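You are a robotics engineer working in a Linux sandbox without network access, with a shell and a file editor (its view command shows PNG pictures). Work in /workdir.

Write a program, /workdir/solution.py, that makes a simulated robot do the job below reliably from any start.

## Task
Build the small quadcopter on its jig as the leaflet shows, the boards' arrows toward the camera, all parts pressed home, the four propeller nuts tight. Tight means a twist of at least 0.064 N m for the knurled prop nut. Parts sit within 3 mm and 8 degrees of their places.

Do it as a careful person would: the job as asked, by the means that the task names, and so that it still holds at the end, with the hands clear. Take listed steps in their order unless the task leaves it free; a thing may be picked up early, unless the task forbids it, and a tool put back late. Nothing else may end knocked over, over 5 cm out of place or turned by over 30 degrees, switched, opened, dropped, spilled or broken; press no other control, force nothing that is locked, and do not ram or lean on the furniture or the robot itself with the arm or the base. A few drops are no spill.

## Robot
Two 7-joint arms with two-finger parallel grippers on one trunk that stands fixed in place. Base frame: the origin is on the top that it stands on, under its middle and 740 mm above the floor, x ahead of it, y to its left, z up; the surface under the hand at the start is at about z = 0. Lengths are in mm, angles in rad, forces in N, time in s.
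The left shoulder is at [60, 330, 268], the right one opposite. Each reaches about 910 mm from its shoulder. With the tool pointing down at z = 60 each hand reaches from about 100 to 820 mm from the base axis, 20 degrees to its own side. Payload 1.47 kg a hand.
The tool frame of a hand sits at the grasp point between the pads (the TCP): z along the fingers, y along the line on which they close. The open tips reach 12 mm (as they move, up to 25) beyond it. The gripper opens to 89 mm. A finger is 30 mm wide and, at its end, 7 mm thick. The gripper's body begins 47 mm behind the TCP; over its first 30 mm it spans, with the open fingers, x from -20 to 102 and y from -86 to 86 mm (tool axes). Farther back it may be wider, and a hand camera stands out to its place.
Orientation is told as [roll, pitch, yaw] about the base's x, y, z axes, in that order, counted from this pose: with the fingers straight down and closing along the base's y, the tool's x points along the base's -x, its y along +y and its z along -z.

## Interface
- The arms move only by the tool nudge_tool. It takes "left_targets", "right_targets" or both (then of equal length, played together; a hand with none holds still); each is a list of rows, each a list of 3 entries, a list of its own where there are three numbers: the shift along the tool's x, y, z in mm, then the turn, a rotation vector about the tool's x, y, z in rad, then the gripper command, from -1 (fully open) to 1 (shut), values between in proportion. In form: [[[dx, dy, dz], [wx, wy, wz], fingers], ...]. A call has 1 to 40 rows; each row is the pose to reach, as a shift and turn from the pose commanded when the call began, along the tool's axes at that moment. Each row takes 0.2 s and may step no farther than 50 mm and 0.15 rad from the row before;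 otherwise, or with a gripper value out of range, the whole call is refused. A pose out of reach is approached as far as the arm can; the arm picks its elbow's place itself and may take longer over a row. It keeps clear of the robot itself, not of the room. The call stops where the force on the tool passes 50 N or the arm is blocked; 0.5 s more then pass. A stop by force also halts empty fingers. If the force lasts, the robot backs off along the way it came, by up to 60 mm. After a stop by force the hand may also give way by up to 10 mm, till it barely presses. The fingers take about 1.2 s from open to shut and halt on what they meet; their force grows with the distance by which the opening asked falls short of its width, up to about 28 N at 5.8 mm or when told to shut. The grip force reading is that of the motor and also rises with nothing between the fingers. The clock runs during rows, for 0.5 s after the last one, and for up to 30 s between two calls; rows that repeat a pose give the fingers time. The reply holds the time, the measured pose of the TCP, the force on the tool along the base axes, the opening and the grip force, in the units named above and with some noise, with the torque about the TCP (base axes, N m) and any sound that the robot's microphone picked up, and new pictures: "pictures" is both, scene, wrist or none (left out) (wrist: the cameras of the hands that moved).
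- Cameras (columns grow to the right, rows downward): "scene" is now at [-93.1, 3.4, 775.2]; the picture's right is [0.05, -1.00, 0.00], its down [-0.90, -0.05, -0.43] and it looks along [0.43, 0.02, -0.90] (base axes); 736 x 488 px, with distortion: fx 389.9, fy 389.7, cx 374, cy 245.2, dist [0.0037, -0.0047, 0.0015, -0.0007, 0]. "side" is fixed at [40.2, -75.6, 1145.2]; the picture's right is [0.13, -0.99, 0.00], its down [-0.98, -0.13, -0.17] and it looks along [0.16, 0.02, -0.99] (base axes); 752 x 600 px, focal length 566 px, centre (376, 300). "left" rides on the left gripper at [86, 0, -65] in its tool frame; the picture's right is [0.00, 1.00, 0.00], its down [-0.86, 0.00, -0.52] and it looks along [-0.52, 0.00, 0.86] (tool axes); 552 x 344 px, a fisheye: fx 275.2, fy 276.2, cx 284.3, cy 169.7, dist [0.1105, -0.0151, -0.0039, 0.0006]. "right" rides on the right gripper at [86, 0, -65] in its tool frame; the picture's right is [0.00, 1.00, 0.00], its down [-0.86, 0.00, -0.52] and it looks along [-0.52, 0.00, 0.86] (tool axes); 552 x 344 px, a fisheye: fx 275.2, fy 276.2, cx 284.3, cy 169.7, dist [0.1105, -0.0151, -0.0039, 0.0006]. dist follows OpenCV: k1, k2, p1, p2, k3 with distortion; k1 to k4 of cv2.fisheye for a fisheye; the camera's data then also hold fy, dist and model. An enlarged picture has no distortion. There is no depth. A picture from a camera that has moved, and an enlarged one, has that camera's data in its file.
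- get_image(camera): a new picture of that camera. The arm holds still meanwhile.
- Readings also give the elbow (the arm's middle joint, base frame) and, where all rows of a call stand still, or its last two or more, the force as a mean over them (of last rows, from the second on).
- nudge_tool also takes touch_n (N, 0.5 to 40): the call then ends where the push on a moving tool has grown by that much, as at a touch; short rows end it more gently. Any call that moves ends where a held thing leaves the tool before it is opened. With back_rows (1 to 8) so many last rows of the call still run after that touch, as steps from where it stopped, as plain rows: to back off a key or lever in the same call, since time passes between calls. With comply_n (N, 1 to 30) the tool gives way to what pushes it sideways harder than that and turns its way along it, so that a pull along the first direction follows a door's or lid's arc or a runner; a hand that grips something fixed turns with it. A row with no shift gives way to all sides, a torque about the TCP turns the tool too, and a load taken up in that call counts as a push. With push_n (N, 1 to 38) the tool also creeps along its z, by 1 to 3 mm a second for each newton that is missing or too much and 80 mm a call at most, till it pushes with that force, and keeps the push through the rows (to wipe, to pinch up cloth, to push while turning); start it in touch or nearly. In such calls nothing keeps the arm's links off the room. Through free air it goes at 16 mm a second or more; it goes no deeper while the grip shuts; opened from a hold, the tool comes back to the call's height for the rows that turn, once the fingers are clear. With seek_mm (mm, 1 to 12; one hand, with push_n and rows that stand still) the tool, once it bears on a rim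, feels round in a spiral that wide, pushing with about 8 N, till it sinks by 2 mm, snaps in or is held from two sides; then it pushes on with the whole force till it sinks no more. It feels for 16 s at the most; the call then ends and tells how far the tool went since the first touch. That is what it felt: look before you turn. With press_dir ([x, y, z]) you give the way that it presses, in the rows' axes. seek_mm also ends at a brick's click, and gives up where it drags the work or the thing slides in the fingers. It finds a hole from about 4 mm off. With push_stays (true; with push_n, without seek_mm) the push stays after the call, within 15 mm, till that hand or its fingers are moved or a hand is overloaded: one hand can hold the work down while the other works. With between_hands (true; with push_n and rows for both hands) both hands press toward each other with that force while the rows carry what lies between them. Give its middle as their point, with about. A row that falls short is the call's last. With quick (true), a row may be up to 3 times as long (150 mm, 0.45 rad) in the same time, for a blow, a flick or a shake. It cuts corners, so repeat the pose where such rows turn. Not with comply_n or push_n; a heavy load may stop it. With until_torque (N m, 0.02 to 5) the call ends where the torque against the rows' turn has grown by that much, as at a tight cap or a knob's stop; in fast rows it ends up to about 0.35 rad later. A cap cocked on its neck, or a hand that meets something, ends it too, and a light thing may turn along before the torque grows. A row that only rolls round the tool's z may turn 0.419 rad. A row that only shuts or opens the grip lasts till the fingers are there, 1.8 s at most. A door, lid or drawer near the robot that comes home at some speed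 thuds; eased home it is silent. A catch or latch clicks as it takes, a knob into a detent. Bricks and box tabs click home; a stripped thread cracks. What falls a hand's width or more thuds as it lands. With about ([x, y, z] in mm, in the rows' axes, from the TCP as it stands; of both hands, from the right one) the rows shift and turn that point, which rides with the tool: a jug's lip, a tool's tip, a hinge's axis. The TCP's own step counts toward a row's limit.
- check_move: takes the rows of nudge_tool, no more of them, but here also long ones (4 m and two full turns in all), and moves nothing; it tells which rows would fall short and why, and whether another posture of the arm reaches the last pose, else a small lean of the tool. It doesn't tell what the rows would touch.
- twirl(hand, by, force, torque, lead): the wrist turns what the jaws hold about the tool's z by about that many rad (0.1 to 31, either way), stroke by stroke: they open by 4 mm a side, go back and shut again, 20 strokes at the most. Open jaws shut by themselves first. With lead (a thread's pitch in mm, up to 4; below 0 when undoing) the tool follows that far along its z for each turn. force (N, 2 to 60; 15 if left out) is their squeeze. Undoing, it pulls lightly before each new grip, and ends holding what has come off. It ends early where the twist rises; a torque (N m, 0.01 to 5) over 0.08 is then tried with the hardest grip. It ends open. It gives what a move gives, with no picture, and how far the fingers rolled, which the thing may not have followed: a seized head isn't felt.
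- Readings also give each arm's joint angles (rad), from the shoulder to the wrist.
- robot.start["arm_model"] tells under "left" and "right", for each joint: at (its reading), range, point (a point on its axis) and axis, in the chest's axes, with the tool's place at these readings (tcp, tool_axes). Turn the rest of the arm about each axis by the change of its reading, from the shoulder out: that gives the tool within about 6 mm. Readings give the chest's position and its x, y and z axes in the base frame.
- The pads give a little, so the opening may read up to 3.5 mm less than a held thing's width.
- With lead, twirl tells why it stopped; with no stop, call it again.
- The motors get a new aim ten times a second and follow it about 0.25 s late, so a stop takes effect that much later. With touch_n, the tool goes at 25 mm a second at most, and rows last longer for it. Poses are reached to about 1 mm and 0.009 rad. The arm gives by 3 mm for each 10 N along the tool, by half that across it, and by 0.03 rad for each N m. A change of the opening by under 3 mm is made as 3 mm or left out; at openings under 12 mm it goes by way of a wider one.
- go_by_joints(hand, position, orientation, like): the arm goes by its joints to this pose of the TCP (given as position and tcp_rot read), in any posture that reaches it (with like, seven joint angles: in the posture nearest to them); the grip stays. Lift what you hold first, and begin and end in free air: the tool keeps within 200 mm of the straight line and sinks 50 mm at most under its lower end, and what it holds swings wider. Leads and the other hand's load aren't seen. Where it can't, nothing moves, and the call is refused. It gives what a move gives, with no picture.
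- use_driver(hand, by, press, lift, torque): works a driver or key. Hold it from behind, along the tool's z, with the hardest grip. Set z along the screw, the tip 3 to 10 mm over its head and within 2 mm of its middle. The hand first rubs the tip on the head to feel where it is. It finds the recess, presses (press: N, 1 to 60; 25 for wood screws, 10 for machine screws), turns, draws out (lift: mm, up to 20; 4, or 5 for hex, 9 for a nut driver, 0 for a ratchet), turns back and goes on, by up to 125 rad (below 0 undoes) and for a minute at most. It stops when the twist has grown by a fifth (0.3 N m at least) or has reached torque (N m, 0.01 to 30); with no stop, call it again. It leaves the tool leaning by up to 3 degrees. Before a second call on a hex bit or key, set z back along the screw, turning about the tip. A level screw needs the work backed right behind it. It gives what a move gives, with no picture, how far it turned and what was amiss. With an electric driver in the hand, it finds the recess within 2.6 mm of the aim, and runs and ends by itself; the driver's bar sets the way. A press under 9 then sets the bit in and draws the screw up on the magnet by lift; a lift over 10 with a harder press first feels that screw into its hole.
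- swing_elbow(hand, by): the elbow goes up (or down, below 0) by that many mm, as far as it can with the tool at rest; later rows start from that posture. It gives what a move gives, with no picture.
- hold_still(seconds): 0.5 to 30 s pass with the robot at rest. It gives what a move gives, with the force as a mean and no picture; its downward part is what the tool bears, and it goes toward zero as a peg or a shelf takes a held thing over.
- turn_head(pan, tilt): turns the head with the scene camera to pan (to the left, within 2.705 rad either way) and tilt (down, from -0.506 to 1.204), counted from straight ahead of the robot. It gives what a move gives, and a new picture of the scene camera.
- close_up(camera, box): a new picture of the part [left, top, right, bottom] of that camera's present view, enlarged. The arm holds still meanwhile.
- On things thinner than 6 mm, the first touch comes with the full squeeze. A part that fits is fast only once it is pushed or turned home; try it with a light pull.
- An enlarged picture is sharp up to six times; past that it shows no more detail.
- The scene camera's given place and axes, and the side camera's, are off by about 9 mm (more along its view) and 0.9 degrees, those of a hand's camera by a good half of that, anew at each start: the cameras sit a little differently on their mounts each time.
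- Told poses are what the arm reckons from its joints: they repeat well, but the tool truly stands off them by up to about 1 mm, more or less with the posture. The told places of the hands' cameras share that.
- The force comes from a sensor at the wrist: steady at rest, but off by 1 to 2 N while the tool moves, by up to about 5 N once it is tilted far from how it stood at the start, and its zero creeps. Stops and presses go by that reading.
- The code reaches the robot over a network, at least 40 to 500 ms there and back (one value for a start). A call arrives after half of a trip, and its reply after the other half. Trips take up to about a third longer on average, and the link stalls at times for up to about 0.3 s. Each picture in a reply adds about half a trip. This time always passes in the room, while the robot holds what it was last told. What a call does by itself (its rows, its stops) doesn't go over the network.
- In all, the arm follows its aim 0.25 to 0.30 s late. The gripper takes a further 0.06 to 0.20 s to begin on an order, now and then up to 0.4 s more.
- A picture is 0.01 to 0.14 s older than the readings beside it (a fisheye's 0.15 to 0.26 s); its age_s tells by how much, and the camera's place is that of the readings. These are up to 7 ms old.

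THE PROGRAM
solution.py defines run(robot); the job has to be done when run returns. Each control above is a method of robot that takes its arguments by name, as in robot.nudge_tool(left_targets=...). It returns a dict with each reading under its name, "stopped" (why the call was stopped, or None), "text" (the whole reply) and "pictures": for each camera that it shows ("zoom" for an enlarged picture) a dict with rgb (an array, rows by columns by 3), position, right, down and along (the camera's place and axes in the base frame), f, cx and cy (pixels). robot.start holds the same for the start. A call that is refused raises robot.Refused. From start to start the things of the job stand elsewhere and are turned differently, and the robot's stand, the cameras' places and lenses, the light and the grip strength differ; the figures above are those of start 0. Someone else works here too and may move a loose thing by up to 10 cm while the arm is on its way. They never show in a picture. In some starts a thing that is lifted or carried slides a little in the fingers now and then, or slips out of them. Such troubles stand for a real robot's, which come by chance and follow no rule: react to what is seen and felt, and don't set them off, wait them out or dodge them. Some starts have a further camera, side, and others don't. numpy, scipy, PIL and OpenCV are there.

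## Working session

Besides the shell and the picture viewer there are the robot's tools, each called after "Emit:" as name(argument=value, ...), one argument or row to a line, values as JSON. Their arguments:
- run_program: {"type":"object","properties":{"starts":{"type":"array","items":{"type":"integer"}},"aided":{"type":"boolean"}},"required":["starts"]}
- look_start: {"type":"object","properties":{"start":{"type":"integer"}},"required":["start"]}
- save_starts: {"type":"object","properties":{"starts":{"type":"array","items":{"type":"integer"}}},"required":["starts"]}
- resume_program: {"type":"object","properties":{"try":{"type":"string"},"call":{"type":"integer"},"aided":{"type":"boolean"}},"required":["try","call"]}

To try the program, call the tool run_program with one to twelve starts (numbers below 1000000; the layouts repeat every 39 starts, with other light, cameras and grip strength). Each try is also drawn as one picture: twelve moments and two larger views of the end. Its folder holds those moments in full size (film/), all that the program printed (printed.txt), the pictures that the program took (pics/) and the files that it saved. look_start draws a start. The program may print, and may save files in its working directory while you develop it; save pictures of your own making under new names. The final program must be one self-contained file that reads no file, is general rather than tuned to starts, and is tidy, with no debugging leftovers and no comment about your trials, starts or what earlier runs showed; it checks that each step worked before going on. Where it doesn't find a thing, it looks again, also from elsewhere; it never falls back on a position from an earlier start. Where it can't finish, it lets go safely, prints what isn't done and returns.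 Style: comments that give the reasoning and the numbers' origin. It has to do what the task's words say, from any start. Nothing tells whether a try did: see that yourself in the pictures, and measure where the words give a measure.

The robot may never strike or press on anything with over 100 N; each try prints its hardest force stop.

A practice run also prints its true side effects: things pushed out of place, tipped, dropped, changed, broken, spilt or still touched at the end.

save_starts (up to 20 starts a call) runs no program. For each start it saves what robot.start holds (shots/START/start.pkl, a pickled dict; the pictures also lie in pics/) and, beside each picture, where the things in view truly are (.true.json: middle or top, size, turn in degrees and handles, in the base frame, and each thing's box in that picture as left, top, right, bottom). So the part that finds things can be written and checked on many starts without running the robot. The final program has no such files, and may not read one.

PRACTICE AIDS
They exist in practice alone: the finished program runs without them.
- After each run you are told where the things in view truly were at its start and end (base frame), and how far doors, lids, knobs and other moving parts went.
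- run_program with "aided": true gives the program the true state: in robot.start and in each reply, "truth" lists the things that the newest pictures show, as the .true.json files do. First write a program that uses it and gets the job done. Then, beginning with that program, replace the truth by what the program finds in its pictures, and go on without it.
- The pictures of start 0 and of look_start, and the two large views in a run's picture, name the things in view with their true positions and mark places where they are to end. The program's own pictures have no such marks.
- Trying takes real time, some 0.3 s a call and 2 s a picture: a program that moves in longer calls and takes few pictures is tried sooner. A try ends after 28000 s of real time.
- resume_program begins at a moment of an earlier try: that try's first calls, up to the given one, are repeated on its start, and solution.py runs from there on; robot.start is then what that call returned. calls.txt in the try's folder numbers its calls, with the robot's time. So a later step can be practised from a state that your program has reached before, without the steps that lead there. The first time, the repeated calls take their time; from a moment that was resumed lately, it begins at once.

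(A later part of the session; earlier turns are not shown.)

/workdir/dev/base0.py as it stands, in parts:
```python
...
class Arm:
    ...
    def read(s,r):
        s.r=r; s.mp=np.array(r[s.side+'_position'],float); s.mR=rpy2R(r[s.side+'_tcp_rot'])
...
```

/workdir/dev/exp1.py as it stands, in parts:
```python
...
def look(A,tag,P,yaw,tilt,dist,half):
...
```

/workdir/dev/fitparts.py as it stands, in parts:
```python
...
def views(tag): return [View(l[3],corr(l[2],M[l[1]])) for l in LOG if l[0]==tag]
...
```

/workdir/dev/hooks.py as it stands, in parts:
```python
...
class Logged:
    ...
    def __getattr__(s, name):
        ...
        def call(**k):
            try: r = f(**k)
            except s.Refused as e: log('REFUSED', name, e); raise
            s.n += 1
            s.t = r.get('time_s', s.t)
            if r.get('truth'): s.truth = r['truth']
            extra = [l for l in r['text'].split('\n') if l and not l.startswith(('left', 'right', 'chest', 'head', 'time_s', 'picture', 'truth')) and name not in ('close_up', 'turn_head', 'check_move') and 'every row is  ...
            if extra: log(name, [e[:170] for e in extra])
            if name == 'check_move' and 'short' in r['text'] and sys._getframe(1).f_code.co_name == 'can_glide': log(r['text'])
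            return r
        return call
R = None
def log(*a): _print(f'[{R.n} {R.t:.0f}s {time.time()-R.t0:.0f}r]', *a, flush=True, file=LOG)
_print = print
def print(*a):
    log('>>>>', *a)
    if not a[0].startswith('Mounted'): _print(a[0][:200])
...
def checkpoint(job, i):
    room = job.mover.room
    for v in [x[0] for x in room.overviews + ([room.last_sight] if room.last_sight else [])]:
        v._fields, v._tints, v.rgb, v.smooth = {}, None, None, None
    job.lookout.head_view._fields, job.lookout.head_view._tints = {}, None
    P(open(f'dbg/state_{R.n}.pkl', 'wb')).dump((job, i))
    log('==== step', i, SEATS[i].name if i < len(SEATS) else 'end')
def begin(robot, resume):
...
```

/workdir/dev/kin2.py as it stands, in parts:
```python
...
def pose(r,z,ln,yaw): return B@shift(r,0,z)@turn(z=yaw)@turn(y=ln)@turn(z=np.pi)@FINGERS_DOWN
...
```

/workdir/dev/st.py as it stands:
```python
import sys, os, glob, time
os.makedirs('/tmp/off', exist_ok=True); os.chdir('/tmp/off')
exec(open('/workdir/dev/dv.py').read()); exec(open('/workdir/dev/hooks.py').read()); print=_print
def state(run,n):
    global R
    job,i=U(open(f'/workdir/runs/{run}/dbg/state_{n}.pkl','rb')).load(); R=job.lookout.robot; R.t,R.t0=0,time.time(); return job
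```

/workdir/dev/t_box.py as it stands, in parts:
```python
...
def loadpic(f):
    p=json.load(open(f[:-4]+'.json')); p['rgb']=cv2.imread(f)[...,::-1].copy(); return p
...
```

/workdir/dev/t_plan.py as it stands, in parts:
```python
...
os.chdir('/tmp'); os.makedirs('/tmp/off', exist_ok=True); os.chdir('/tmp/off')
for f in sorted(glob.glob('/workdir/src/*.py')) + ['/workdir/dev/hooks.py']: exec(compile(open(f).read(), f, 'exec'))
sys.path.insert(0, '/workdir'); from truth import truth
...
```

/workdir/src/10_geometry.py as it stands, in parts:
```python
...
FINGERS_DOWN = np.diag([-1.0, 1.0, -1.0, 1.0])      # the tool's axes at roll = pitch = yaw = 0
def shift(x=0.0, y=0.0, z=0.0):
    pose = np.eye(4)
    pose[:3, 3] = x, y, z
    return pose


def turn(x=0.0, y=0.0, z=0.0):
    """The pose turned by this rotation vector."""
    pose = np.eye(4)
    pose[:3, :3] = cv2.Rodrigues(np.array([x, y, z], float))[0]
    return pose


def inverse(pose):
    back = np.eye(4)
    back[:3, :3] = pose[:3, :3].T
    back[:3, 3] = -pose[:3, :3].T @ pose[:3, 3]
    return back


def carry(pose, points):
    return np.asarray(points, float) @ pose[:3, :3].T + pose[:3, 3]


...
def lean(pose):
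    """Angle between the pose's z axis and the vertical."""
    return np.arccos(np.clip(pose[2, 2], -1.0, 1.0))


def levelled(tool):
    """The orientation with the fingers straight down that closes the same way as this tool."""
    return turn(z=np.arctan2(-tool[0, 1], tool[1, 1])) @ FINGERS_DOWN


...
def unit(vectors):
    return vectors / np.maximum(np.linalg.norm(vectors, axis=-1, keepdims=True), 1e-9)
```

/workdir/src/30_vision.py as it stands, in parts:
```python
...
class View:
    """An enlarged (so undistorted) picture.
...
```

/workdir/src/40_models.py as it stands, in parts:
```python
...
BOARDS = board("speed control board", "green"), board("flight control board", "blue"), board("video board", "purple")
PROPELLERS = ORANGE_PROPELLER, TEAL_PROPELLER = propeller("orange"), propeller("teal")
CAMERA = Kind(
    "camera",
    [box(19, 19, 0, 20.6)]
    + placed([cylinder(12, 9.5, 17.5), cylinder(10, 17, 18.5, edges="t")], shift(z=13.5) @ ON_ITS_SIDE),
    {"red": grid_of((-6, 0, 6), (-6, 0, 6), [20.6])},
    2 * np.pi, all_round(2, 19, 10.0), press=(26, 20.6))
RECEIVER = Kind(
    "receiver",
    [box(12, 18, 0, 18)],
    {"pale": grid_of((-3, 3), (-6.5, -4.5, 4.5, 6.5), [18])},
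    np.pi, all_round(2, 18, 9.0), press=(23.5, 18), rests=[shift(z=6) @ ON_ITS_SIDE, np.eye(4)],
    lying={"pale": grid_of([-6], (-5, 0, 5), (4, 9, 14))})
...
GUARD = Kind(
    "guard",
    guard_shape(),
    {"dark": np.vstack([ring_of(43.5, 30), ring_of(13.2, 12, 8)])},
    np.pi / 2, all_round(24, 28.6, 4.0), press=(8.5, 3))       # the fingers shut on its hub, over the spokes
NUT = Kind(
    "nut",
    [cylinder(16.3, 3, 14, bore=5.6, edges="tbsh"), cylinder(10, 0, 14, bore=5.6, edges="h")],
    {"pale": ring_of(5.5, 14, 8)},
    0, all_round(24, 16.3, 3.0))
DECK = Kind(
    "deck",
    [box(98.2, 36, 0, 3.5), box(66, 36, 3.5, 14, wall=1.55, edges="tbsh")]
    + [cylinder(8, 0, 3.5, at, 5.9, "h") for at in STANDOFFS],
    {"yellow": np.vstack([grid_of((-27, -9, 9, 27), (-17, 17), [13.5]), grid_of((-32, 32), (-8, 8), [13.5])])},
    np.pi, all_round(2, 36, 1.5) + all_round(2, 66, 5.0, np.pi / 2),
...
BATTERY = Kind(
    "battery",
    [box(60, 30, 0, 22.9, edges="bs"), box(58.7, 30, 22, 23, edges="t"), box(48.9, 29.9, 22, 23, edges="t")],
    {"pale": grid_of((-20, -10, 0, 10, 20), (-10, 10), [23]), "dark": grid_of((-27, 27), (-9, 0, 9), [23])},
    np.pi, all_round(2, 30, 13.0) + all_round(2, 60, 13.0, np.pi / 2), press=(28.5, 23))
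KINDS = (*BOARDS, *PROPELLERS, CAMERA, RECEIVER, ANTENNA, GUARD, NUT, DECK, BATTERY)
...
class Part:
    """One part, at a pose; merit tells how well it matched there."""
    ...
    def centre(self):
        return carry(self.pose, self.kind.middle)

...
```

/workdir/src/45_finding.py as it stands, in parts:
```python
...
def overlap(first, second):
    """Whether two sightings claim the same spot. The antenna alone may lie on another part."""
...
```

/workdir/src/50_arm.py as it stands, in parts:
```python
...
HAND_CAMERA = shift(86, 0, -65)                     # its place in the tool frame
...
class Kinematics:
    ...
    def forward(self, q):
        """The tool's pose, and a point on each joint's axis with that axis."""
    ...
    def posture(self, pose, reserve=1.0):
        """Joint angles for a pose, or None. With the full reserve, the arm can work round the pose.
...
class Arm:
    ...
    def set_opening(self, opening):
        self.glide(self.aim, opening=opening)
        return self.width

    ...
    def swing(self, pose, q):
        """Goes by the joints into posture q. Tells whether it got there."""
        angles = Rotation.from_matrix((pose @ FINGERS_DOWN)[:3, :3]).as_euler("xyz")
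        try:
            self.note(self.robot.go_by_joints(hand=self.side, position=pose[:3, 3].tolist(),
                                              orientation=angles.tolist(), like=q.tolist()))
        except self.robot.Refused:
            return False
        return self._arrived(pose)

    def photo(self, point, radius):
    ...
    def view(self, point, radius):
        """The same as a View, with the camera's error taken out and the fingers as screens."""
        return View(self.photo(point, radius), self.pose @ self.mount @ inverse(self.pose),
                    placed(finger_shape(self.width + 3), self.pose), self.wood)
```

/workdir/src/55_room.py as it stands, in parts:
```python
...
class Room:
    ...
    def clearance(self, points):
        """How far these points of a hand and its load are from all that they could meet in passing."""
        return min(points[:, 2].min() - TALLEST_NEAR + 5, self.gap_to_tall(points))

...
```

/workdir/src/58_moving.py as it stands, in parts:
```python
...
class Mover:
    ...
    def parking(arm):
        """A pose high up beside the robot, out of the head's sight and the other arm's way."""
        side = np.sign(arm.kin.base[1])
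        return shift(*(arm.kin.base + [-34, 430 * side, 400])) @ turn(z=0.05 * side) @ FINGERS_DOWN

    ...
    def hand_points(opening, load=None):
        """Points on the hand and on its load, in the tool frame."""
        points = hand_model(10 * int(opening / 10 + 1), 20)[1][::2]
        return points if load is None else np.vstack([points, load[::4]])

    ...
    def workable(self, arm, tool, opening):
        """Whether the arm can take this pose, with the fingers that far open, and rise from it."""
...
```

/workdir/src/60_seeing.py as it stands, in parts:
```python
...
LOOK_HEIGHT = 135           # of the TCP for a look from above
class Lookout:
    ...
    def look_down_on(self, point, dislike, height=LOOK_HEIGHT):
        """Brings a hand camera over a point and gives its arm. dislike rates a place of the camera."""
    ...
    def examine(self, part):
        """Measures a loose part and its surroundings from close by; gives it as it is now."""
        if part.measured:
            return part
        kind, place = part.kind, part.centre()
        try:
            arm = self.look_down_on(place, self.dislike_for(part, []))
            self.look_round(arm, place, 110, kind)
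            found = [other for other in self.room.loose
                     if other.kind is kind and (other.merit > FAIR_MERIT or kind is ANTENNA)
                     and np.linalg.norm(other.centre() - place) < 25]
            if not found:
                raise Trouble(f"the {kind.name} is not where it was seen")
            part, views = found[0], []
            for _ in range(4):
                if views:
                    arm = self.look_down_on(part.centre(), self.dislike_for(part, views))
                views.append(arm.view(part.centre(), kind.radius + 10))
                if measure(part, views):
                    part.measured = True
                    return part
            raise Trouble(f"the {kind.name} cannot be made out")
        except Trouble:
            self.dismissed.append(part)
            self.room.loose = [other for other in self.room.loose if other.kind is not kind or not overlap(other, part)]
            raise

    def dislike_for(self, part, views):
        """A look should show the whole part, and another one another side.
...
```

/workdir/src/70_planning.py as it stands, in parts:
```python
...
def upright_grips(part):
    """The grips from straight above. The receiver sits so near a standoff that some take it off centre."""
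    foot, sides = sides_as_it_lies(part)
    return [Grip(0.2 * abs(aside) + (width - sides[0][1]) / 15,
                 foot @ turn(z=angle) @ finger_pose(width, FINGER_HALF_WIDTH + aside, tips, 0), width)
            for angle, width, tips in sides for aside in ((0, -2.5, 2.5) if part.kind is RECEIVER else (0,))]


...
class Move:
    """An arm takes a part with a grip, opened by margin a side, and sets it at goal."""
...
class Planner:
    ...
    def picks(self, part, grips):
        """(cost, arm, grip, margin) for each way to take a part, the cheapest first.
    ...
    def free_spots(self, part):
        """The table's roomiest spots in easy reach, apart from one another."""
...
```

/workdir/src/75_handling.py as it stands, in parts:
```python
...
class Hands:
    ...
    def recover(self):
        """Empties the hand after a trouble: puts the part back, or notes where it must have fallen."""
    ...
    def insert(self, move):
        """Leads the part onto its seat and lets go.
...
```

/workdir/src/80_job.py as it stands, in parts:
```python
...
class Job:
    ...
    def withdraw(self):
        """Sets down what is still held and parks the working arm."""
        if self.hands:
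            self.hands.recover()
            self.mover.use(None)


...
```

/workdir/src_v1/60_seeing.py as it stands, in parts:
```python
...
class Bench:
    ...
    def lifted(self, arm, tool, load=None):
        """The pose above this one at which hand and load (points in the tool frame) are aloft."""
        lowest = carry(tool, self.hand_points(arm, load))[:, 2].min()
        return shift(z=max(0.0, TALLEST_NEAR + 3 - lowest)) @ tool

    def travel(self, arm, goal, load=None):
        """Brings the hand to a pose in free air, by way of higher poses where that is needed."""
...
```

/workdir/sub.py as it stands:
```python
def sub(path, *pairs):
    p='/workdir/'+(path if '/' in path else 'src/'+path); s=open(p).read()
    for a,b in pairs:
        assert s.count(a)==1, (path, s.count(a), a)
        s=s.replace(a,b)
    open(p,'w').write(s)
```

```bash
cd /workdir && cat > dev/t_path.py <<'EOF'
exec(open('/workdir/dev/st.py').read())
job=state('029_start69',939); m=job.mover; arm=m.arms[0]
p=loadpic('/workdir/runs/029_start69/pics/1147_zoom.png'); v=View(p); print(v.eye)
# tool from eye and look point
pt=np.array([417,-252,135.]); d=v.eye-pt; print(d)
for back in (0,60,-50,125):
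    yaw=np.arctan2(-d[1],-d[0]); yaw=np.round(yaw/(np.pi/8))*np.pi/8
    tool=shift(*pt)@turn(z=yaw)@FINGERS_DOWN@shift(back)
    if np.linalg.norm((tool@HAND_CAMERA)[:3,3]-v.eye)<12: break
print(back,yaw); q0=arm.kin.posture(tool); goal=m.parking(arm); q1=arm.kin.posture(goal); print(q0,q1)
line=unit((goal-tool)[:3,3])
for s in np.linspace(0,1,21):
    T=arm.kin.forward(q0+s*(q1-q0))[0]; r=(T-tool)[:3,3]
    print(round(s,2),T[:3,3],'lean',round(np.pi-lean(T),2),'off line',round(np.linalg.norm(r-line*(r@line))),'clear',round(m.room.clearance(carry(T,m.hand_points(24)))))
EOF
export OMP_NUM_THREADS=1 OPENBLAS_NUM_THREADS=1; python3 dev/t_path.py; grep -h "go_by_joints \[" runs/0[12]*/log.txt | grep -v "stops so far: 1, the hardest at 56 N'\]" | cut -c1-200
```

```text
[374 462s 652r] go_by_joints ['heard: thud', 'stopped (right hand): the held thing left the tool; the commanded pose is now the measured one']
[954 964s 1427r] go_by_joints ['stopped (left hand): the held thing left the tool; the commanded pose is now the measured one']
[1221 1128s 1780r] go_by_joints ['heard: pop', 'stops so far: 1, the hardest at 56 N', 'stopped (left hand): the force on the tool passed its limit at 56 N (the readings are from after the stop); the Traceback (most recent call last):
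  File "/workdir/dev/t_path.py", line 3, in <module>
    p=loadpic('/workdir/runs/029_start69/pics/1147_zoom.png'); v=View(p); print(v.eye)
  File "<string>", line 5, in loadpic
FileNotFoundError: [Errno 2] No such file or directory: '/workdir/runs/029_start69/pics/1147_zoom.json'
```

```bash
cd /workdir && ls runs/029_start69/pics | grep -E "^11[34]" ; sed -n 1144,1149p runs/029_start69/calls.txt;  sed -i 's/1147_zoom/1148_zoom/' dev/t_path.py; ls runs/029_start69/pics | wc -l
```

```text
1146_zoom.json
1146_zoom.png
1149_zoom.json
1149_zoom.png
1144 1110.5 s nudge_tool
1145 1112.0 s nudge_tool
1146 1113.6 s go_by_joints
1147 1113.6 s close_up
1148 1114.0 s close_up
1149 1116.8 s check_move
408
```

```bash
cd /workdir && sed -i 's/1148_zoom/1146_zoom/' dev/t_path.py; export OMP_NUM_THREADS=1 OPENBLAS_NUM_THREADS=1; python3 dev/t_path.py; cat runs/029_start69/pics/1146_zoom.json | head -c 700; ls runs/029_start69/pics | grep png | sort -n | tail -40 | tr '\n' ' '; grep -c close_up runs/029_start69/calls.txt; grep close_up runs/029_start69/calls.txt | tail -40 | cut -d' ' -f1 | tr '\n' ' '
```

```text
[ 441.2 -279.6  164.9]
[ 24.2 -27.6  29.9]
125 2.356194490192345
None [-1.65 -0.13  0.    1.69  0.    1.58  1.54]
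{"position": [441.2, -279.6, 164.9], "right": [-0.6936, -0.7203, -0.0067], "down": [-0.72, 0.6928, 0.0409], "along": [-0.0248, 0.0332, -0.9992], "f": 795.1, "cx": 271.5, "cy": 35.0, "age_s": 0.2}1078_zoom.png 1079_zoom.png 1084_zoom.png 1092_zoom.png 1093_zoom.png 1146_zoom.png 1149_zoom.png 1150_zoom.png 1195_zoom.png 1203_zoom.png 1204_zoom.png 1283_zoom.png 1284_zoom.png 1349_zoom.png 1352_zoom.png 1353_zoom.png 1403_zoom.png 1410_zoom.png 1411_zoom.png 1420_zoom.png 1423_zoom.png 1424_zoom.png 1429_zoom.png 1436_zoom.png 1437_zoom.png 1479_zoom.png 1486_zoom.png 1487_zoom.png 1489_zoom.png 1490_zoom.png 1495_zoom.png 1502_zoom.png 1503_zoom.png 1508_zoom.png 1511_zoom.png 1512_zoom.png 1517_zoom.png 1524_zoom.png 1525_zoom.png 1534_zoom.png 199
1023 1024 1029 1037 1038 1091 1094 1095 1140 1147 1148 1227 1228 1293 1296 1297 1346 1353 1354 1363 1366 1367 1372 1379 1380 1421 1428 1429 1431 1432 1437 1444 1445 1450 1453 1454 1459 1466 1467 1475 Traceback (most recent call last):
  File "/workdir/dev/t_path.py", line 13, in <module>
    T=arm.kin.forward(q0+s*(q1-q0))[0]; r=(T-tool)[:3,3]
                            ~~^~~
TypeError: unsupported operand type(s) for -: 'float' and 'NoneType'
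```

```bash
cd /workdir && sed -i 's/1146_zoom/1203_zoom/' dev/t_path.py; export OMP_NUM_THREADS=1 OPENBLAS_NUM_THREADS=1; python3 dev/t_path.py
```

```text
[ 442.1 -277.9  200. ]
[ 25.1 -25.9  65. ]
-50 2.356194490192345
[1.04 0.65 0.   1.4  0.   1.09 0.25] [-1.65 -0.13  0.    1.69  0.    1.58  1.54]
0.0 [ 381.61 -216.59  134.98] lean 0.0 off line 0 clear 29
0.05 [ 448.3  -163.86  151.62] lean 0.0 off line 81 clear 46
0.1 [ 506.34 -102.85  167.99] lean 0.0 off line 157 clear 27
0.15 [554.71 -34.97 184.07] lean 0.0 off line 226 clear 8
0.2 [592.6   38.22 199.85] lean 0.0 off line 286 clear 11
0.25 [619.46 115.1  215.31] lean 0.0 off line 338 clear 19
0.3 [635.   193.96 230.42] lean 0.0 off line 379 clear 29
0.35 [639.18 273.12 245.19] lean 0.0 off line 410 clear 54
0.4 [632.24 350.92 259.6 ] lean 0.0 off line 430 clear 94
0.45 [614.64 425.75 273.62] lean 0.0 off line 439 clear 79
0.5 [587.08 496.15 287.25] lean 0.0 off line 437 clear 50
0.55 [550.47 560.78 300.48] lean 0.0 off line 425 clear 5
0.6 [505.91 618.46 313.28] lean 0.0 off line 403 clear 18
0.65 [454.61 668.23 325.66] lean 0.0 off line 372 clear 30
0.7 [397.95 709.32 337.6 ] lean 0.0 off line 332 clear 44
0.75 [337.34 741.21 349.09] lean 0.0 off line 287 clear 97
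0.8 [274.27 763.59 360.11] lean 0.0 off line 235 clear 163
0.85 [210.2  776.4  370.67] lean 0.0 off line 179 clear 230
0.9 [146.58 779.8  380.75] lean 0.0 off line 121 clear 275
0.95 [ 84.79 774.17 390.35] lean 0.0 off line 60 clear 285
1.0 [ 26.1  760.09 399.46] lean 0.0 off line 1 clear 286
```

```bash
cd /workdir && grep -v is_allowed runs/029_start168/log.txt | cut -c1-220 | grep -v "stopped in row.*changed by\|REFUSED" | head -70
```

```text
[22 31s 64r] hand_eye (array([-3.66,  1.87,  1.99, -0.05,  0.23,  0.35]), array([295.17, -36.08,  21.4 ]), np.float64(167.14)) (12r)
[22 31s 65r]   fit survey 0.84 [  4.46  -1.3  -11.3   -0.54  -0.3   -0.7 ] 
[22 31s 115r] take_in_scene ante[198,-186,7]56 batt[429,-128,12]90 came[277,-195,10]78 deck[507,183,7]89 flig[23,-415,4]40 guar[386,171,15]79 guar[370,305,15]67 guar[258,261,15]66 guar[216,138,15]65 nut[158,-274,7]86 nut
[22 31s 116r] ==== step 0 speed control board at x 0, y 0 of the frame
[33 75s 157r] hand_eye (array([-4.14,  0.7 ,  4.89,  0.05,  0.19,  0.42]), array([294.14, -36.83,  21.4 ]), np.float64(167.35)) (7r)
[33 75s 160r] >>>> Trying another view: the right hand did not get through.
[37 90s 171r] look_round right [  -6. -209.    4.] spee[-6,-211,4]82 rece[120,-188,6]71 (2r)
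[38 90s 173r]   fit measure 0.96 [-0.23 -0.01  0.04  0.06  0.02  0.25] 
[38 90s 173r] arrow_turn 0.59 (0r)
[102 90s 215r] next_move right spee[-7,-211,5]82 cost 28.5 w 38 margin 5.0 lean 0.35->0.35 goal [144.43  76.33   0.  ] TABLE (100r)
[107 113s 220r]   fit pick 0.91 [-0.11 -0.22 -0.19  0.04  0.03  0.06] colour 1.00
[109 117s 223r] glide     ok   touch 4 off [0.25 0.1  0.29] F [0.2, 0.0, -1.1] w 47.5 sq 0.1 (2r)
[111 120s 225r] pick width 37.9 force 27.7 (10r)
[112 121s 228r] swing FAILED to [-124.32    2.26  190.  ] at [  -5.5 -211.4  133.2] (0r)
[113 123s 230r] swing FAILED to [-124.32    2.26  190.  ] at [  -5.6 -211.8  189.6] (0r)
[117 134s 242r] glide     ok   touch 8 off [-0.46 -0.13  0.25] F [0.0, -0.1, -0.2] w 37.9 sq 28.2 (4r)
[118 134s 245r]   fit measure_grip 0.78 [-1.55 -0.12  4.    0.02  2.8  -0.13] colour 0.73
[120 139s 250r] glide     ok   touch 2.5 off [-0.4  -0.01  0.72] F [-0.1, -0.7, 2.1] w 37.9 sq 27.7 (3r)
[126 145s 257r] look_round right [144.  76.   4.] guar[216,138,15]65 spee[144,77,5]76 (2r)
[127 145s 259r]   fit measure 0.93 [-0.   -0.21 -0.24  0.07 -0.06 -0.18] 
[127 145s 259r] arrow_turn 0.73 (0r)
[127 145s 259r] next_move left spee[144,77,4]76 cost 12.2 w 38 margin 5.0 lean 0.00->0.00 goal [294.14 -36.83  23.8 ] seat (8r)
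[135 162s 275r]   fit pick 0.87 [ 1.04  0.06 -0.02 -0.04  0.01 -0.25] colour 1.00
[137 166s 278r] glide     ok   touch 4 off [ 0.38 -0.04  0.02] F [0.1, -0.1, 0.3] w 47.5 sq 0.1 (2r)
[139 169s 281r] pick width 37.9 force 27.7 (21r)
[140 171s 283r] nudge_tool ['stopped in row 3 (left hand): the held thing left the tool; the commanded pose is now the measured one']
[140 171s 283r] glide     stop touch None off [-0.12  0.16  0.01] F [0.1, 0.0, 0.0] w 5.3 sq 1.4 (2r)
[140 171s 283r] >>>> Trying anew: the left hand was stopped on its way up.
[141 172s 284r] >>>> The speed control board has fallen out of the fingers.
[144 173s 287r] look_round left [145.  77.   4.] guar[216,138,15]65 spee[172,84,5]61 (2r)
[144 173s 287r] >>>> Looking on: the speed control board is not where it was seen.
[154 179s 314r] take_in_scene ante[198,-187,7]53 batt[428,-128,12]88 came[278,-194,10]77 deck[507,184,7]88 flig[23,-415,4]40 guar[387,171,15]83 guar[370,305,15]78 guar[216,138,15]73 guar[259,261,15]55 nut[158,-274,7]86 n
[156 200s 328r] look_round left [386. -53.   0.] batt[428,-127,12]81 (2r)
[158 203s 334r] look_round left [ 271. -125.    0.] vide[138,-85,4]77 ante[198,-186,7]57 came[277,-194,10]61 (4r)
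[161 209s 341r] look_round left [93. 14.  0.] vide[138,-85,4]77 spee[173,84,4]61 (2r)
[163 211s 346r] look_round left [173.  84.   4.] spee[174,83,5]62 guar[216,138,15]59 (3r)
[164 211s 349r]   fit measure 0.85 [ 0.04  0.2   0.05  0.07 -0.   -0.47] 
[164 211s 349r] arrow_turn 0.02 (0r)
[166 217s 355r]   fit measure 0.77 [ 0.1   0.09 -0.05  0.    0.05 -0.01] 
[166 217s 355r] arrow_turn 0.0 (0r)
[168 224s 363r]   fit measure 0.78 [ 0.11 -0.01 -0.21  0.01 -0.03 -0.08] 
[168 224s 363r] arrow_turn 0.02 (0r)
[170 229s 370r]   fit measure 0.86 [-0.06 -0.1   0.22  0.1   0.07  0.04] 
[170 229s 370r] arrow_turn 0.01 (0r)
[170 229s 370r] >>>> Looking on: the speed control board cannot be made out.
[172 232s 376r] look_round left [314.  62.   0.] guar[387,171,15]83 guar[216,138,15]59 (2r)
[174 236s 381r] look_round left [173.  85.   4.] spee[173,84,4]69 guar[216,138,15]49 (2r)
[175 236s 383r]   fit measure 0.88 [-0.02  0.16 -0.    0.12  0.02  0.56] 
[175 236s 383r] arrow_turn 0.01 (0r)
[177 242s 389r]   fit measure 0.84 [ 0.11 -0.06  0.01  0.03 -0.08 -0.03] 
[177 242s 389r] arrow_turn 0.01 (0r)
[179 244s 392r]   fit measure 0.81 [ 0.04 -0.    0.14  0.03 -0.1   0.08] 
[179 244s 392r] arrow_turn 0.01 (0r)
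[181 249s 399r]   fit measure 0.82 [-0.07 -0.02  0.05  0.03  0.07 -0.12] 
[181 249s 399r] arrow_turn 0.0 (0r)
[181 249s 399r] >>>> Looking on: the speed control board cannot be made out.
[183 251s 404r] look_round left [194.  77.   0.] guar[216,138,15]73 spee[172,84,4]65 (2r)
[185 254s 408r] look_round left [172.  84.   4.] spee[173,83,4]70 guar[216,137,15]53 (2r)
[186 254s 410r]   fit measure 0.87 [-0.08  0.07  0.07  0.11  0.03 -0.48] 
[186 254s 410r] arrow_turn 0.0 (0r)
[188 260s 416r]   fit measure 0.81 [ 0.07  0.05 -0.09  0.04 -0.07  0.02] 
[188 260s 416r] arrow_turn 0.02 (0r)
[190 262s 419r]   fit measure 0.82 [-0.    0.02  0.15  0.01 -0.08 -0.07] 
[190 262s 419r] arrow_turn 0.01 (0r)
[192 267s 425r]   fit measure 0.84 [ 0.02  0.18  0.02  0.08  0.05 -0.01] 
[192 267s 425r] arrow_turn 0.01 (0r)
[192 267s 425r] >>>> Looking on: the speed control board cannot be made out.
[197 276s 434r] look_round right [ 119. -410.    0.] flig[23,-415,4]79 nut[144,-398,7]81 nut[194,-347,7]79 nut[156,-347,7]79 (2r)
[202 291s 450r] look_round left [-67.  14.   0.]  (2r)
[206 304s 465r] look_round right [ 269. -457.    0.] teal[323,-336,20]64 oran[309,-385,20]52 nut[143,-398,7]86 nut[193,-347,7]79 (3r)
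```

```bash
cd /workdir && grep -v is_allowed runs/029_start114/log.txt | cut -c1-220 | grep -v "stopped in row.*changed by\|REFUSED" | sed -n '/step 3/,$p' | head -70; grep -B6 -A12 "fallen" runs/029_start141/log.txt | cut -c1-200
```

```text
[149 215s 333r] ==== step 3 receiver at x -60, y 0 of the frame
[160 220s 361r] take_in_scene ante[260,-47,7]55 batt[529,172,12]83 came[302,105,10]58 deck[528,492,7]88 guar[376,432,15]84 nut[106,131,7]92 nut[80,-78,7]89 nut[224,86,7]87 nut[348,-94,7]86 oran[425,119,20]83 oran[424,-31
[162 234s 372r] look_round left [156. 678.   9.]  (2r)
[162 234s 372r] >>>> Looking on: the receiver is not where it was seen.
[165 238s 377r] look_round left [251. 542.   6.]  (2r)
[165 238s 377r] >>>> Looking on: the receiver is not where it was seen.
[167 240s 382r] look_round left [379. 541.  -0.] guar[378,430,15]80 guar[407,550,15]67 (3r)
[169 243s 386r] look_round left [252. 471.  -0.] guar[376,432,15]84 guar[210,480,15]68 (2r)
[171 247s 392r] look_round left [485. 247.  -0.] batt[527,170,12]77 (3r)
[173 252s 398r] look_round left [101. 456.  -0.] guar[211,481,15]62 (2r)
[175 256s 403r] look_round left [370. 174.  -0.] oran[425,118,20]78 teal[425,67,20]69 came[301,104,10]83 (2r)
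[177 259s 407r] look_round left [412. 362.  -0.] guar[376,432,15]64 (2r)
[179 262s 412r] look_round left [209. 604.  -0.] guar[211,480,15]84 (3r)
[181 266s 417r] look_round left [335. 674.  -0.]  (2r)
[183 269s 421r] look_round left [420. 406.   6.] deck[530,490,7]88 guar[376,432,15]63 (2r)
[183 269s 421r] >>>> Looking on: the receiver is not where it was seen.
[185 272s 426r] look_round left [708. 418.  -0.]  (2r)
[187 276s 431r] look_round left [586. 642.  -0.] guar[550,600,15]50 (3r)
[189 281s 438r] look_round left [86.  4. -0.] nut[105,132,7]83 nut[80,-77,7]81 rece[69,10,6]71 (2r)
[191 283s 441r] look_round left [69. 10.  6.] nut[80,-77,7]81 nut[105,132,7]88 rece[70,11,6]68 (2r)
[192 283s 443r]   fit measure 0.72 [-0.17 -0.14 -0.06  0.06  0.04 -0.71] 
[192 283s 443r] led_turn 0.88 (0r)
[200 283s 471r] next_move left rece[69,9,6]68 cost 52.8 w 23.0 margin 5.0 lean 0.85->0.85 goal [509.99 422.33   6.  ] TABLE (138r)
[207 307s 482r]   fit pick 0.87 [ 0.15 -0.04  0.12  0.    0.    0.24] colour 1.00
[209 312s 485r] glide     ok   touch 4 off [-0.04  0.08 -0.08] F [1.1, 2.0, -0.1] w 33.2 sq 0.1 (2r)
[211 315s 488r] pick width 17.8 force 28.2 (17r)
[214 323s 498r] swing FAILED to [496.65 409.76 133.04] at [497.  410.3 259.7] (1r)
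[217 331s 505r] glide     ok   touch 8 off [ 0.35 -0.16  0.06] F [-1.8, -2.0, 0.2] w 17.8 sq 28.1 (3r)
[218 331s 508r]   fit measure_grip 0.23 [ 0.56  0.12  0.13 -0.01  0.01  0.01] colour 1.00
[220 336s 512r] glide     stop touch 2.5 off [ 0.25 -0.16  1.96] F [-1.4, -1.9, 0.9] w 17.8 sq 27.9 (3r)
[228 346s 522r] look_round left [510. 413.   6.] guar[376,432,15]63 deck[527,492,7]91 rece[512,413,6]74 rece[640,416,6]31 (2r)
[229 346s 524r]   fit measure 0.79 [-0.19  0.03 -0.01 -0.03  0.02  0.1 ] 
[229 346s 524r] led_turn 0.01 (0r)
[231 352s 530r]   fit measure 0.87 [ 0.07  0.08 -0.11 -0.16 -0.05  0.22] 
[231 352s 530r] led_turn 0.73 (0r)
[231 352s 530r] next_move left rece[512,413,6]74 cost 7.0 w 18 margin 5.0 lean 0.87->0.49 goal [230.77 156.5    1.25] TABLE (15r)
[238 363s 539r]   fit pick 1.00 [ 0.33 -0.7   0.07  0.   -0.    0.21] colour 1.00
[240 367s 542r] glide     ok   touch 4 off [-0.37 -0.09 -0.24] F [-0.4, 0.0, 0.1] w 28.0 sq 0.0 (2r)
[242 369s 544r] pick width 17.8 force 27.8 (14r)
[245 376s 553r] nudge_tool ['stopped in row 7 (left hand): the held thing left the tool; the commanded pose is now the measured one']
[245 376s 553r] glide     stop touch 8 off [-0.07  0.28 49.2 ] F [-0.5, -0.6, -0.2] w 0.0 sq 19.6 (2r)
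[245 376s 553r] >>>> Trying anew: the receiver has slipped out.
[246 377s 553r] >>>> The receiver has fallen out of the fingers.
[250 382s 559r] look_round left [231. 159.   6.] came[301,104,10]83 nut[105,132,7]88 nut[224,88,7]82 rece[232,187,9]64 (2r)
[250 382s 559r] >>>> Looking on: the receiver is not where it was seen.
[252 384s 562r] look_round left [232. 187.   9.] came[301,104,10]83 nut[105,132,7]88 nut[224,88,7]86 rece[232,188,9]77 (2r)
[253 384s 563r]   fit measure 0.91 [-0.19 -0.13 -0.02  0.12 -0.05  0.08] 
[253 384s 563r] led_turn 0.0 (0r)
[255 389s 568r]   fit measure 0.79 [-0.   -0.02 -0.02 -0.04  0.07  0.34] 
[255 389s 568r] led_turn 0.01 (0r)
[257 391s 571r]   fit measure 0.81 [ 0.04  0.15 -0.05 -0.04  0.06  0.48] 
[257 391s 571r] led_turn 0.0 (0r)
[259 396s 576r]   fit measure 0.91 [ 0.02  0.05 -0.09  0.09 -0.05  0.38] 
[259 396s 576r] led_turn 0.01 (0r)
[259 396s 576r] >>>> Looking on: the receiver cannot be made out.
[261 399s 582r] look_round left [313. 411.   6.] guar[209,480,15]86 guar[375,433,15]42 (3r)
[261 399s 582r] >>>> Looking on: the receiver is not where it was seen.
[271 403s 610r] take_in_scene ante[260,-47,7]56 batt[529,172,12]83 came[302,106,10]60 deck[528,492,7]88 guar[549,601,15]85 guar[376,433,15]81 nut[106,131,7]92 nut[80,-78,7]90 nut[224,86,7]88 nut[348,-94,7]86 oran[425,119
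[274 422s 624r] look_round left [640. 416.   6.] rece[640,416,6]31 deck[528,492,7]88 (2r)
[274 422s 624r] >>>> Looking on: the receiver is not where it was seen.
[276 426s 629r] look_round left [379. 541.  -0.] guar[376,432,15]81 guar[404,551,15]74 (3r)
[278 429s 634r] look_round left [262. 457.  -0.] guar[209,479,15]71 guar[376,432,15]54 (2r)
[280 432s 640r] look_round left [232. 182.   9.] nut[106,131,7]92 nut[224,86,7]88 came[301,105,10]90 rece[232,186,9]51 (2r)
[281 432s 642r]   fit measure 0.73 [-0.04 -0.15  0.01 -0.06 -0.    0.06] 
[281 432s 642r] led_turn 0.01 (0r)
[283 438s 649r]   fit measure 0.96 [ 0.07 -0.   -0.03 -0.01 -0.08  0.38] 
[283 438s 649r] led_turn 0.01 (0r)
[285 443s 655r]   fit measure 0.82 [ 0.11 -0.16 -0.01  0.06  0.    0.61] 
[285 443s 655r] led_turn 0.01 (0r)
[287 447s 661r]   fit measure 1.00 [ 0.02  0.01 -0.   -0.   -0.08  0.48] 
[367 451s 642r]   fit pick 0.89 [-0.12 -0.86  0.13  0.1   0.08 -0.13] colour 1.00
[369 455s 645r] glide     ok   touch 4 off [ 0.13 -0.16  0.07] F [-0.3, 0.3, 0.6] w 26.9 sq 0.0 (2r)
[371 457s 647r] pick width 16.5 force 28.1 (62r)
[374 462s 652r] go_by_joints ['heard: thud', 'stopped (right hand): the held thing left the tool; the commanded pose is now the measured one']
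[374 462s 652r] swing FAILED to [285.56 -24.11 190.  ] at [246.7 121.2 189.6] (2r)
[374 462s 652r] >>>> Trying anew: the right hand did not get through.
[375 462s 653r] >>>> The antenna has fallen out of the fingers.
[377 465s 658r] look_round right [214. 124.   8.] nut[299,123,7]89 ante[187,127,7]62 nut[296,80,7]89 (3r)
[377 465s 658r] >>>> Looking on: the antenna is not where it was seen.
[388 474s 691r] take_in_scene batt[526,244,12]85 deck[579,477,7]84 guar[467,441,15]81 guar[507,630,15]76 nut[295,80,7]94 nut[300,122,7]92 nut[323,-54,7]90 nut[266,-54,7]87 oran[440,101,20]83 oran[426,
[390 491s 702r] look_round left [373. 518.  -0.] guar[467,441,15]71 guar[336,455,15]53 (2r)
[393 497s 712r] look_round left [144. 483.  -0.]  (4r)
[395 501s 721r] look_round left [485. 248.  -0.] batt[526,243,12]88 (5r)
[397 506s 729r] look_round left [370. 175.  -0.] oran[440,102,20]73 nut[300,122,7]76 nut[295,80,7]75 oran[484,244,20]35 (5r)
[399 511s 735r] look_round left [186. 126.   7.] nut[300,122,7]76 nut[295,80,7]75 ante[186,127,7]64 (2r)
[400 511s 737r]   fit measure 0.86 [-0.93  0.23 -0.    0.98  1.74 -0.  ] 
[400 511s 737r]   fit measure 0.61 [ 0.28 -0.1  -0.35  1.24  2.5  -0.  ] 
[400 511s 737r]   fit measure 0.89 [  2.8   -1.04   0.58  -4.39 -10.88  -0.  ] 
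[400 511s 737r]   fit measure 0.90 [ 5.98 -2.52 -1.48  0.21  0.27 -0.  ] 
```

```bash
cd /workdir
python3 - <<'EOF'
import sys; sys.path.insert(0,'/workdir')
from sub import sub
sub('50_arm.py',
('''        """Goes by the joints into posture q. Tells whether it got there."""
''','''        """Goes by the joints into posture q. Tells whether it got there.

        Where turning all joints evenly would lead the tool 200 mm off the straight line, or 50 mm
        under it, the robot takes a way of its own, blind to the room. So a wide arc is halved.
        """
        halfway = self.kin.forward((self.q + q) / 2)[0]
        if np.linalg.norm((halfway - (self.pose + pose) / 2)[:3, 3] * [1, 1, 3]) > 120:
            return self.swing(halfway, (self.q + q) / 2) and self.swing(pose, q)
'''))
sub('60_seeing.py',
("""            self.room.loose = [other for other in self.room.loose if other.kind is not kind or not overlap(other, part)]
""","""            self.room.loose = [other for other in self.room.loose
                               if other.kind is not kind or np.linalg.norm(other.centre() - part.centre()) > 25]
"""))
sub('dev/hooks.py',
("""            try: r = f(**k)
""","""            t_before = s.t
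            try: r = f(**k)
"""),
("""            if r.get('truth'): s.truth = r['truth']
""","""            if r.get('truth'): s.truth = r['truth']
            if name == 'go_by_joints':
                q = np.array(r[k['hand'] + '_joint angles']); q0 = s.__dict__.setdefault('qs', {}).get(k['hand'])
                if q0 is not None: _print(s.n, round(s.t - t_before - min(30, time.process_time() - s.__dict__.get('cpu', 0)), 2), *np.round(q - q0, 2), *np.round(k['position']), *np.round(q - k['like'], 2), file=open('swings.txt', 'a'))
            s.cpu = time.process_time()
            for h in ('left', 'right'):
                if h + '_joint angles' in r: s.__dict__.setdefault('qs', {})[h] = np.array(r[h + '_joint angles'])
"""))
EOF
cat > dev/exp_drop.py <<'EOF'
def run(robot):
    job, _ = begin(robot, None)
    rng = np.random.default_rng(START); mover, look, room, planner, hands = job.mover, job.lookout, job.mover.room, job.planner, job.hands
    kinds = [NUT, BOARDS[START % 3], CAMERA, NUT, BATTERY, PROPELLERS[START % 2], DECK, NUT, RECEIVER, GUARD]
    done = []
    for count, kind in enumerate(kinds):
        try:
            saved = [p for p in room.loose if any(np.linalg.norm((p.centre() - d)[:2]) < 25 for d in done)]
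            for p in saved: p.merit = min(p.merit, 0.41)
            cands = [p for p in room.loose if p.kind is kind and p.merit > 0.5 and p not in saved and p.centre()[0] > 140]
            if not cands: continue
            part = look.examine(max(cands, key=lambda p: p.merit))
            pick = next(planner.picks(part, upright_grips(part)), None)
            if pick is None: continue
            _, arm, grip, margin = pick
            move = Move(0, arm, part, grip, margin, part.pose); hands.pick(move); load = carry(inverse(move.grip), kind.cloud)
            where = ('frame', 'rack', 'table', 'table', 'table')[(count + START) % 5]
            spot = next(planner.free_spots(part), None)
            if where == 'frame' or spot is None: spot = carry(room.frame, [*rng.uniform(-70, 70, 2), 0])
            if where == 'rack': spot = list(room.rack.values())[0].pose[:3, 3] + rng.uniform(-20, 20, 3)
            ok = False
            for tilt in (rng.uniform(0.5, 1.45) if where == 'table' else rng.uniform(0, 0.6), 0.6, 0):
                for yaw in rng.permutation(8) * np.pi / 4:
                    tool = shift(*spot[:2], 0) @ turn(z=yaw) @ turn(y=tilt) @ FINGERS_DOWN @ shift(z=-20)
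                    tool = mover.lifted(arm, tool, load)
                    if room.clearance(carry(tool, mover.hand_points(arm.opening, load))) > 15 and mover.workable(arm, tool, 40): ok = True; break
                if ok: break
            mover.travel(arm, tool if ok else mover.lifted(arm, arm.aim, load), load)
            arm.set_opening(move.width + 25); hands.held = None; R.hold_still(seconds=1.5)
            place = np.r_[carry(arm.pose @ inverse(move.grip), kind.middle)[:2], 5]
            mover.travel(arm, shift(*arm.aim[:3, 3] + [0, 0, 20]) @ levelled(arm.aim))
            arm = look.look_down_on(place, lambda eye: 0, height=220)
            wide = arm.view(place, 160); word = kind.name.split()[-1]
            seen = [t for t in R.truth if t['name'].endswith(word) and (kind.name.split()[0] in t['name'])]
            if not seen: log('LOST', kind.name); continue
            t = min(seen, key=lambda t: np.linalg.norm(t['centre'] - place)); c = np.array(t['centre'], float); done.append(c)
            log('DROP', kind.name, where, round(tilt, 2), 'from', place, t)
            ghost = Part(kind, shift(*(c * [1, 1, 0] - kind.middle * [1, 1, 0]))); views = []; wides = [wide]
            for i in range(3):
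                arm = look.look_down_on(ghost.centre(), look.dislike_for(ghost, views), height=LOOK_HEIGHT + 20 * (c[2] > 30))
                views.append(arm.view(c, kind.radius + 35))
                if i == 0: wides.append(arm.view(place, 110))
            def pack(view): return dict(pose=view.pose, wood=view.wood, screens=[(s.is_round, s.pose, s.half, s.bore, s.edges) for s in view.screens], f=view.f, centre=view.centre, jpg=cv2.imencode('.png', view.rgb.astype(np.uint8))[1], kind=KINDS.index(kind))
            pickle.dump(dict(views=[pack(v) for v in views], wides=[pack(v) for v in wides], truth=t, place=place, where=where, frame=room.frame), open(f'dbg/drop_{count}.pkl', 'wb'))
            if c[2] < 40: room.loose.append(ghost); ghost.merit = 0.41
        except Trouble as e:
            log('TROUBLE', e)
            try: hands.recover()
            except Trouble: pass
    checkpoint(job, 0)
    job.withdraw()
EOF
./build.sh dev/hooks.py dev/exp_drop.py
```

```text
(no output)
```

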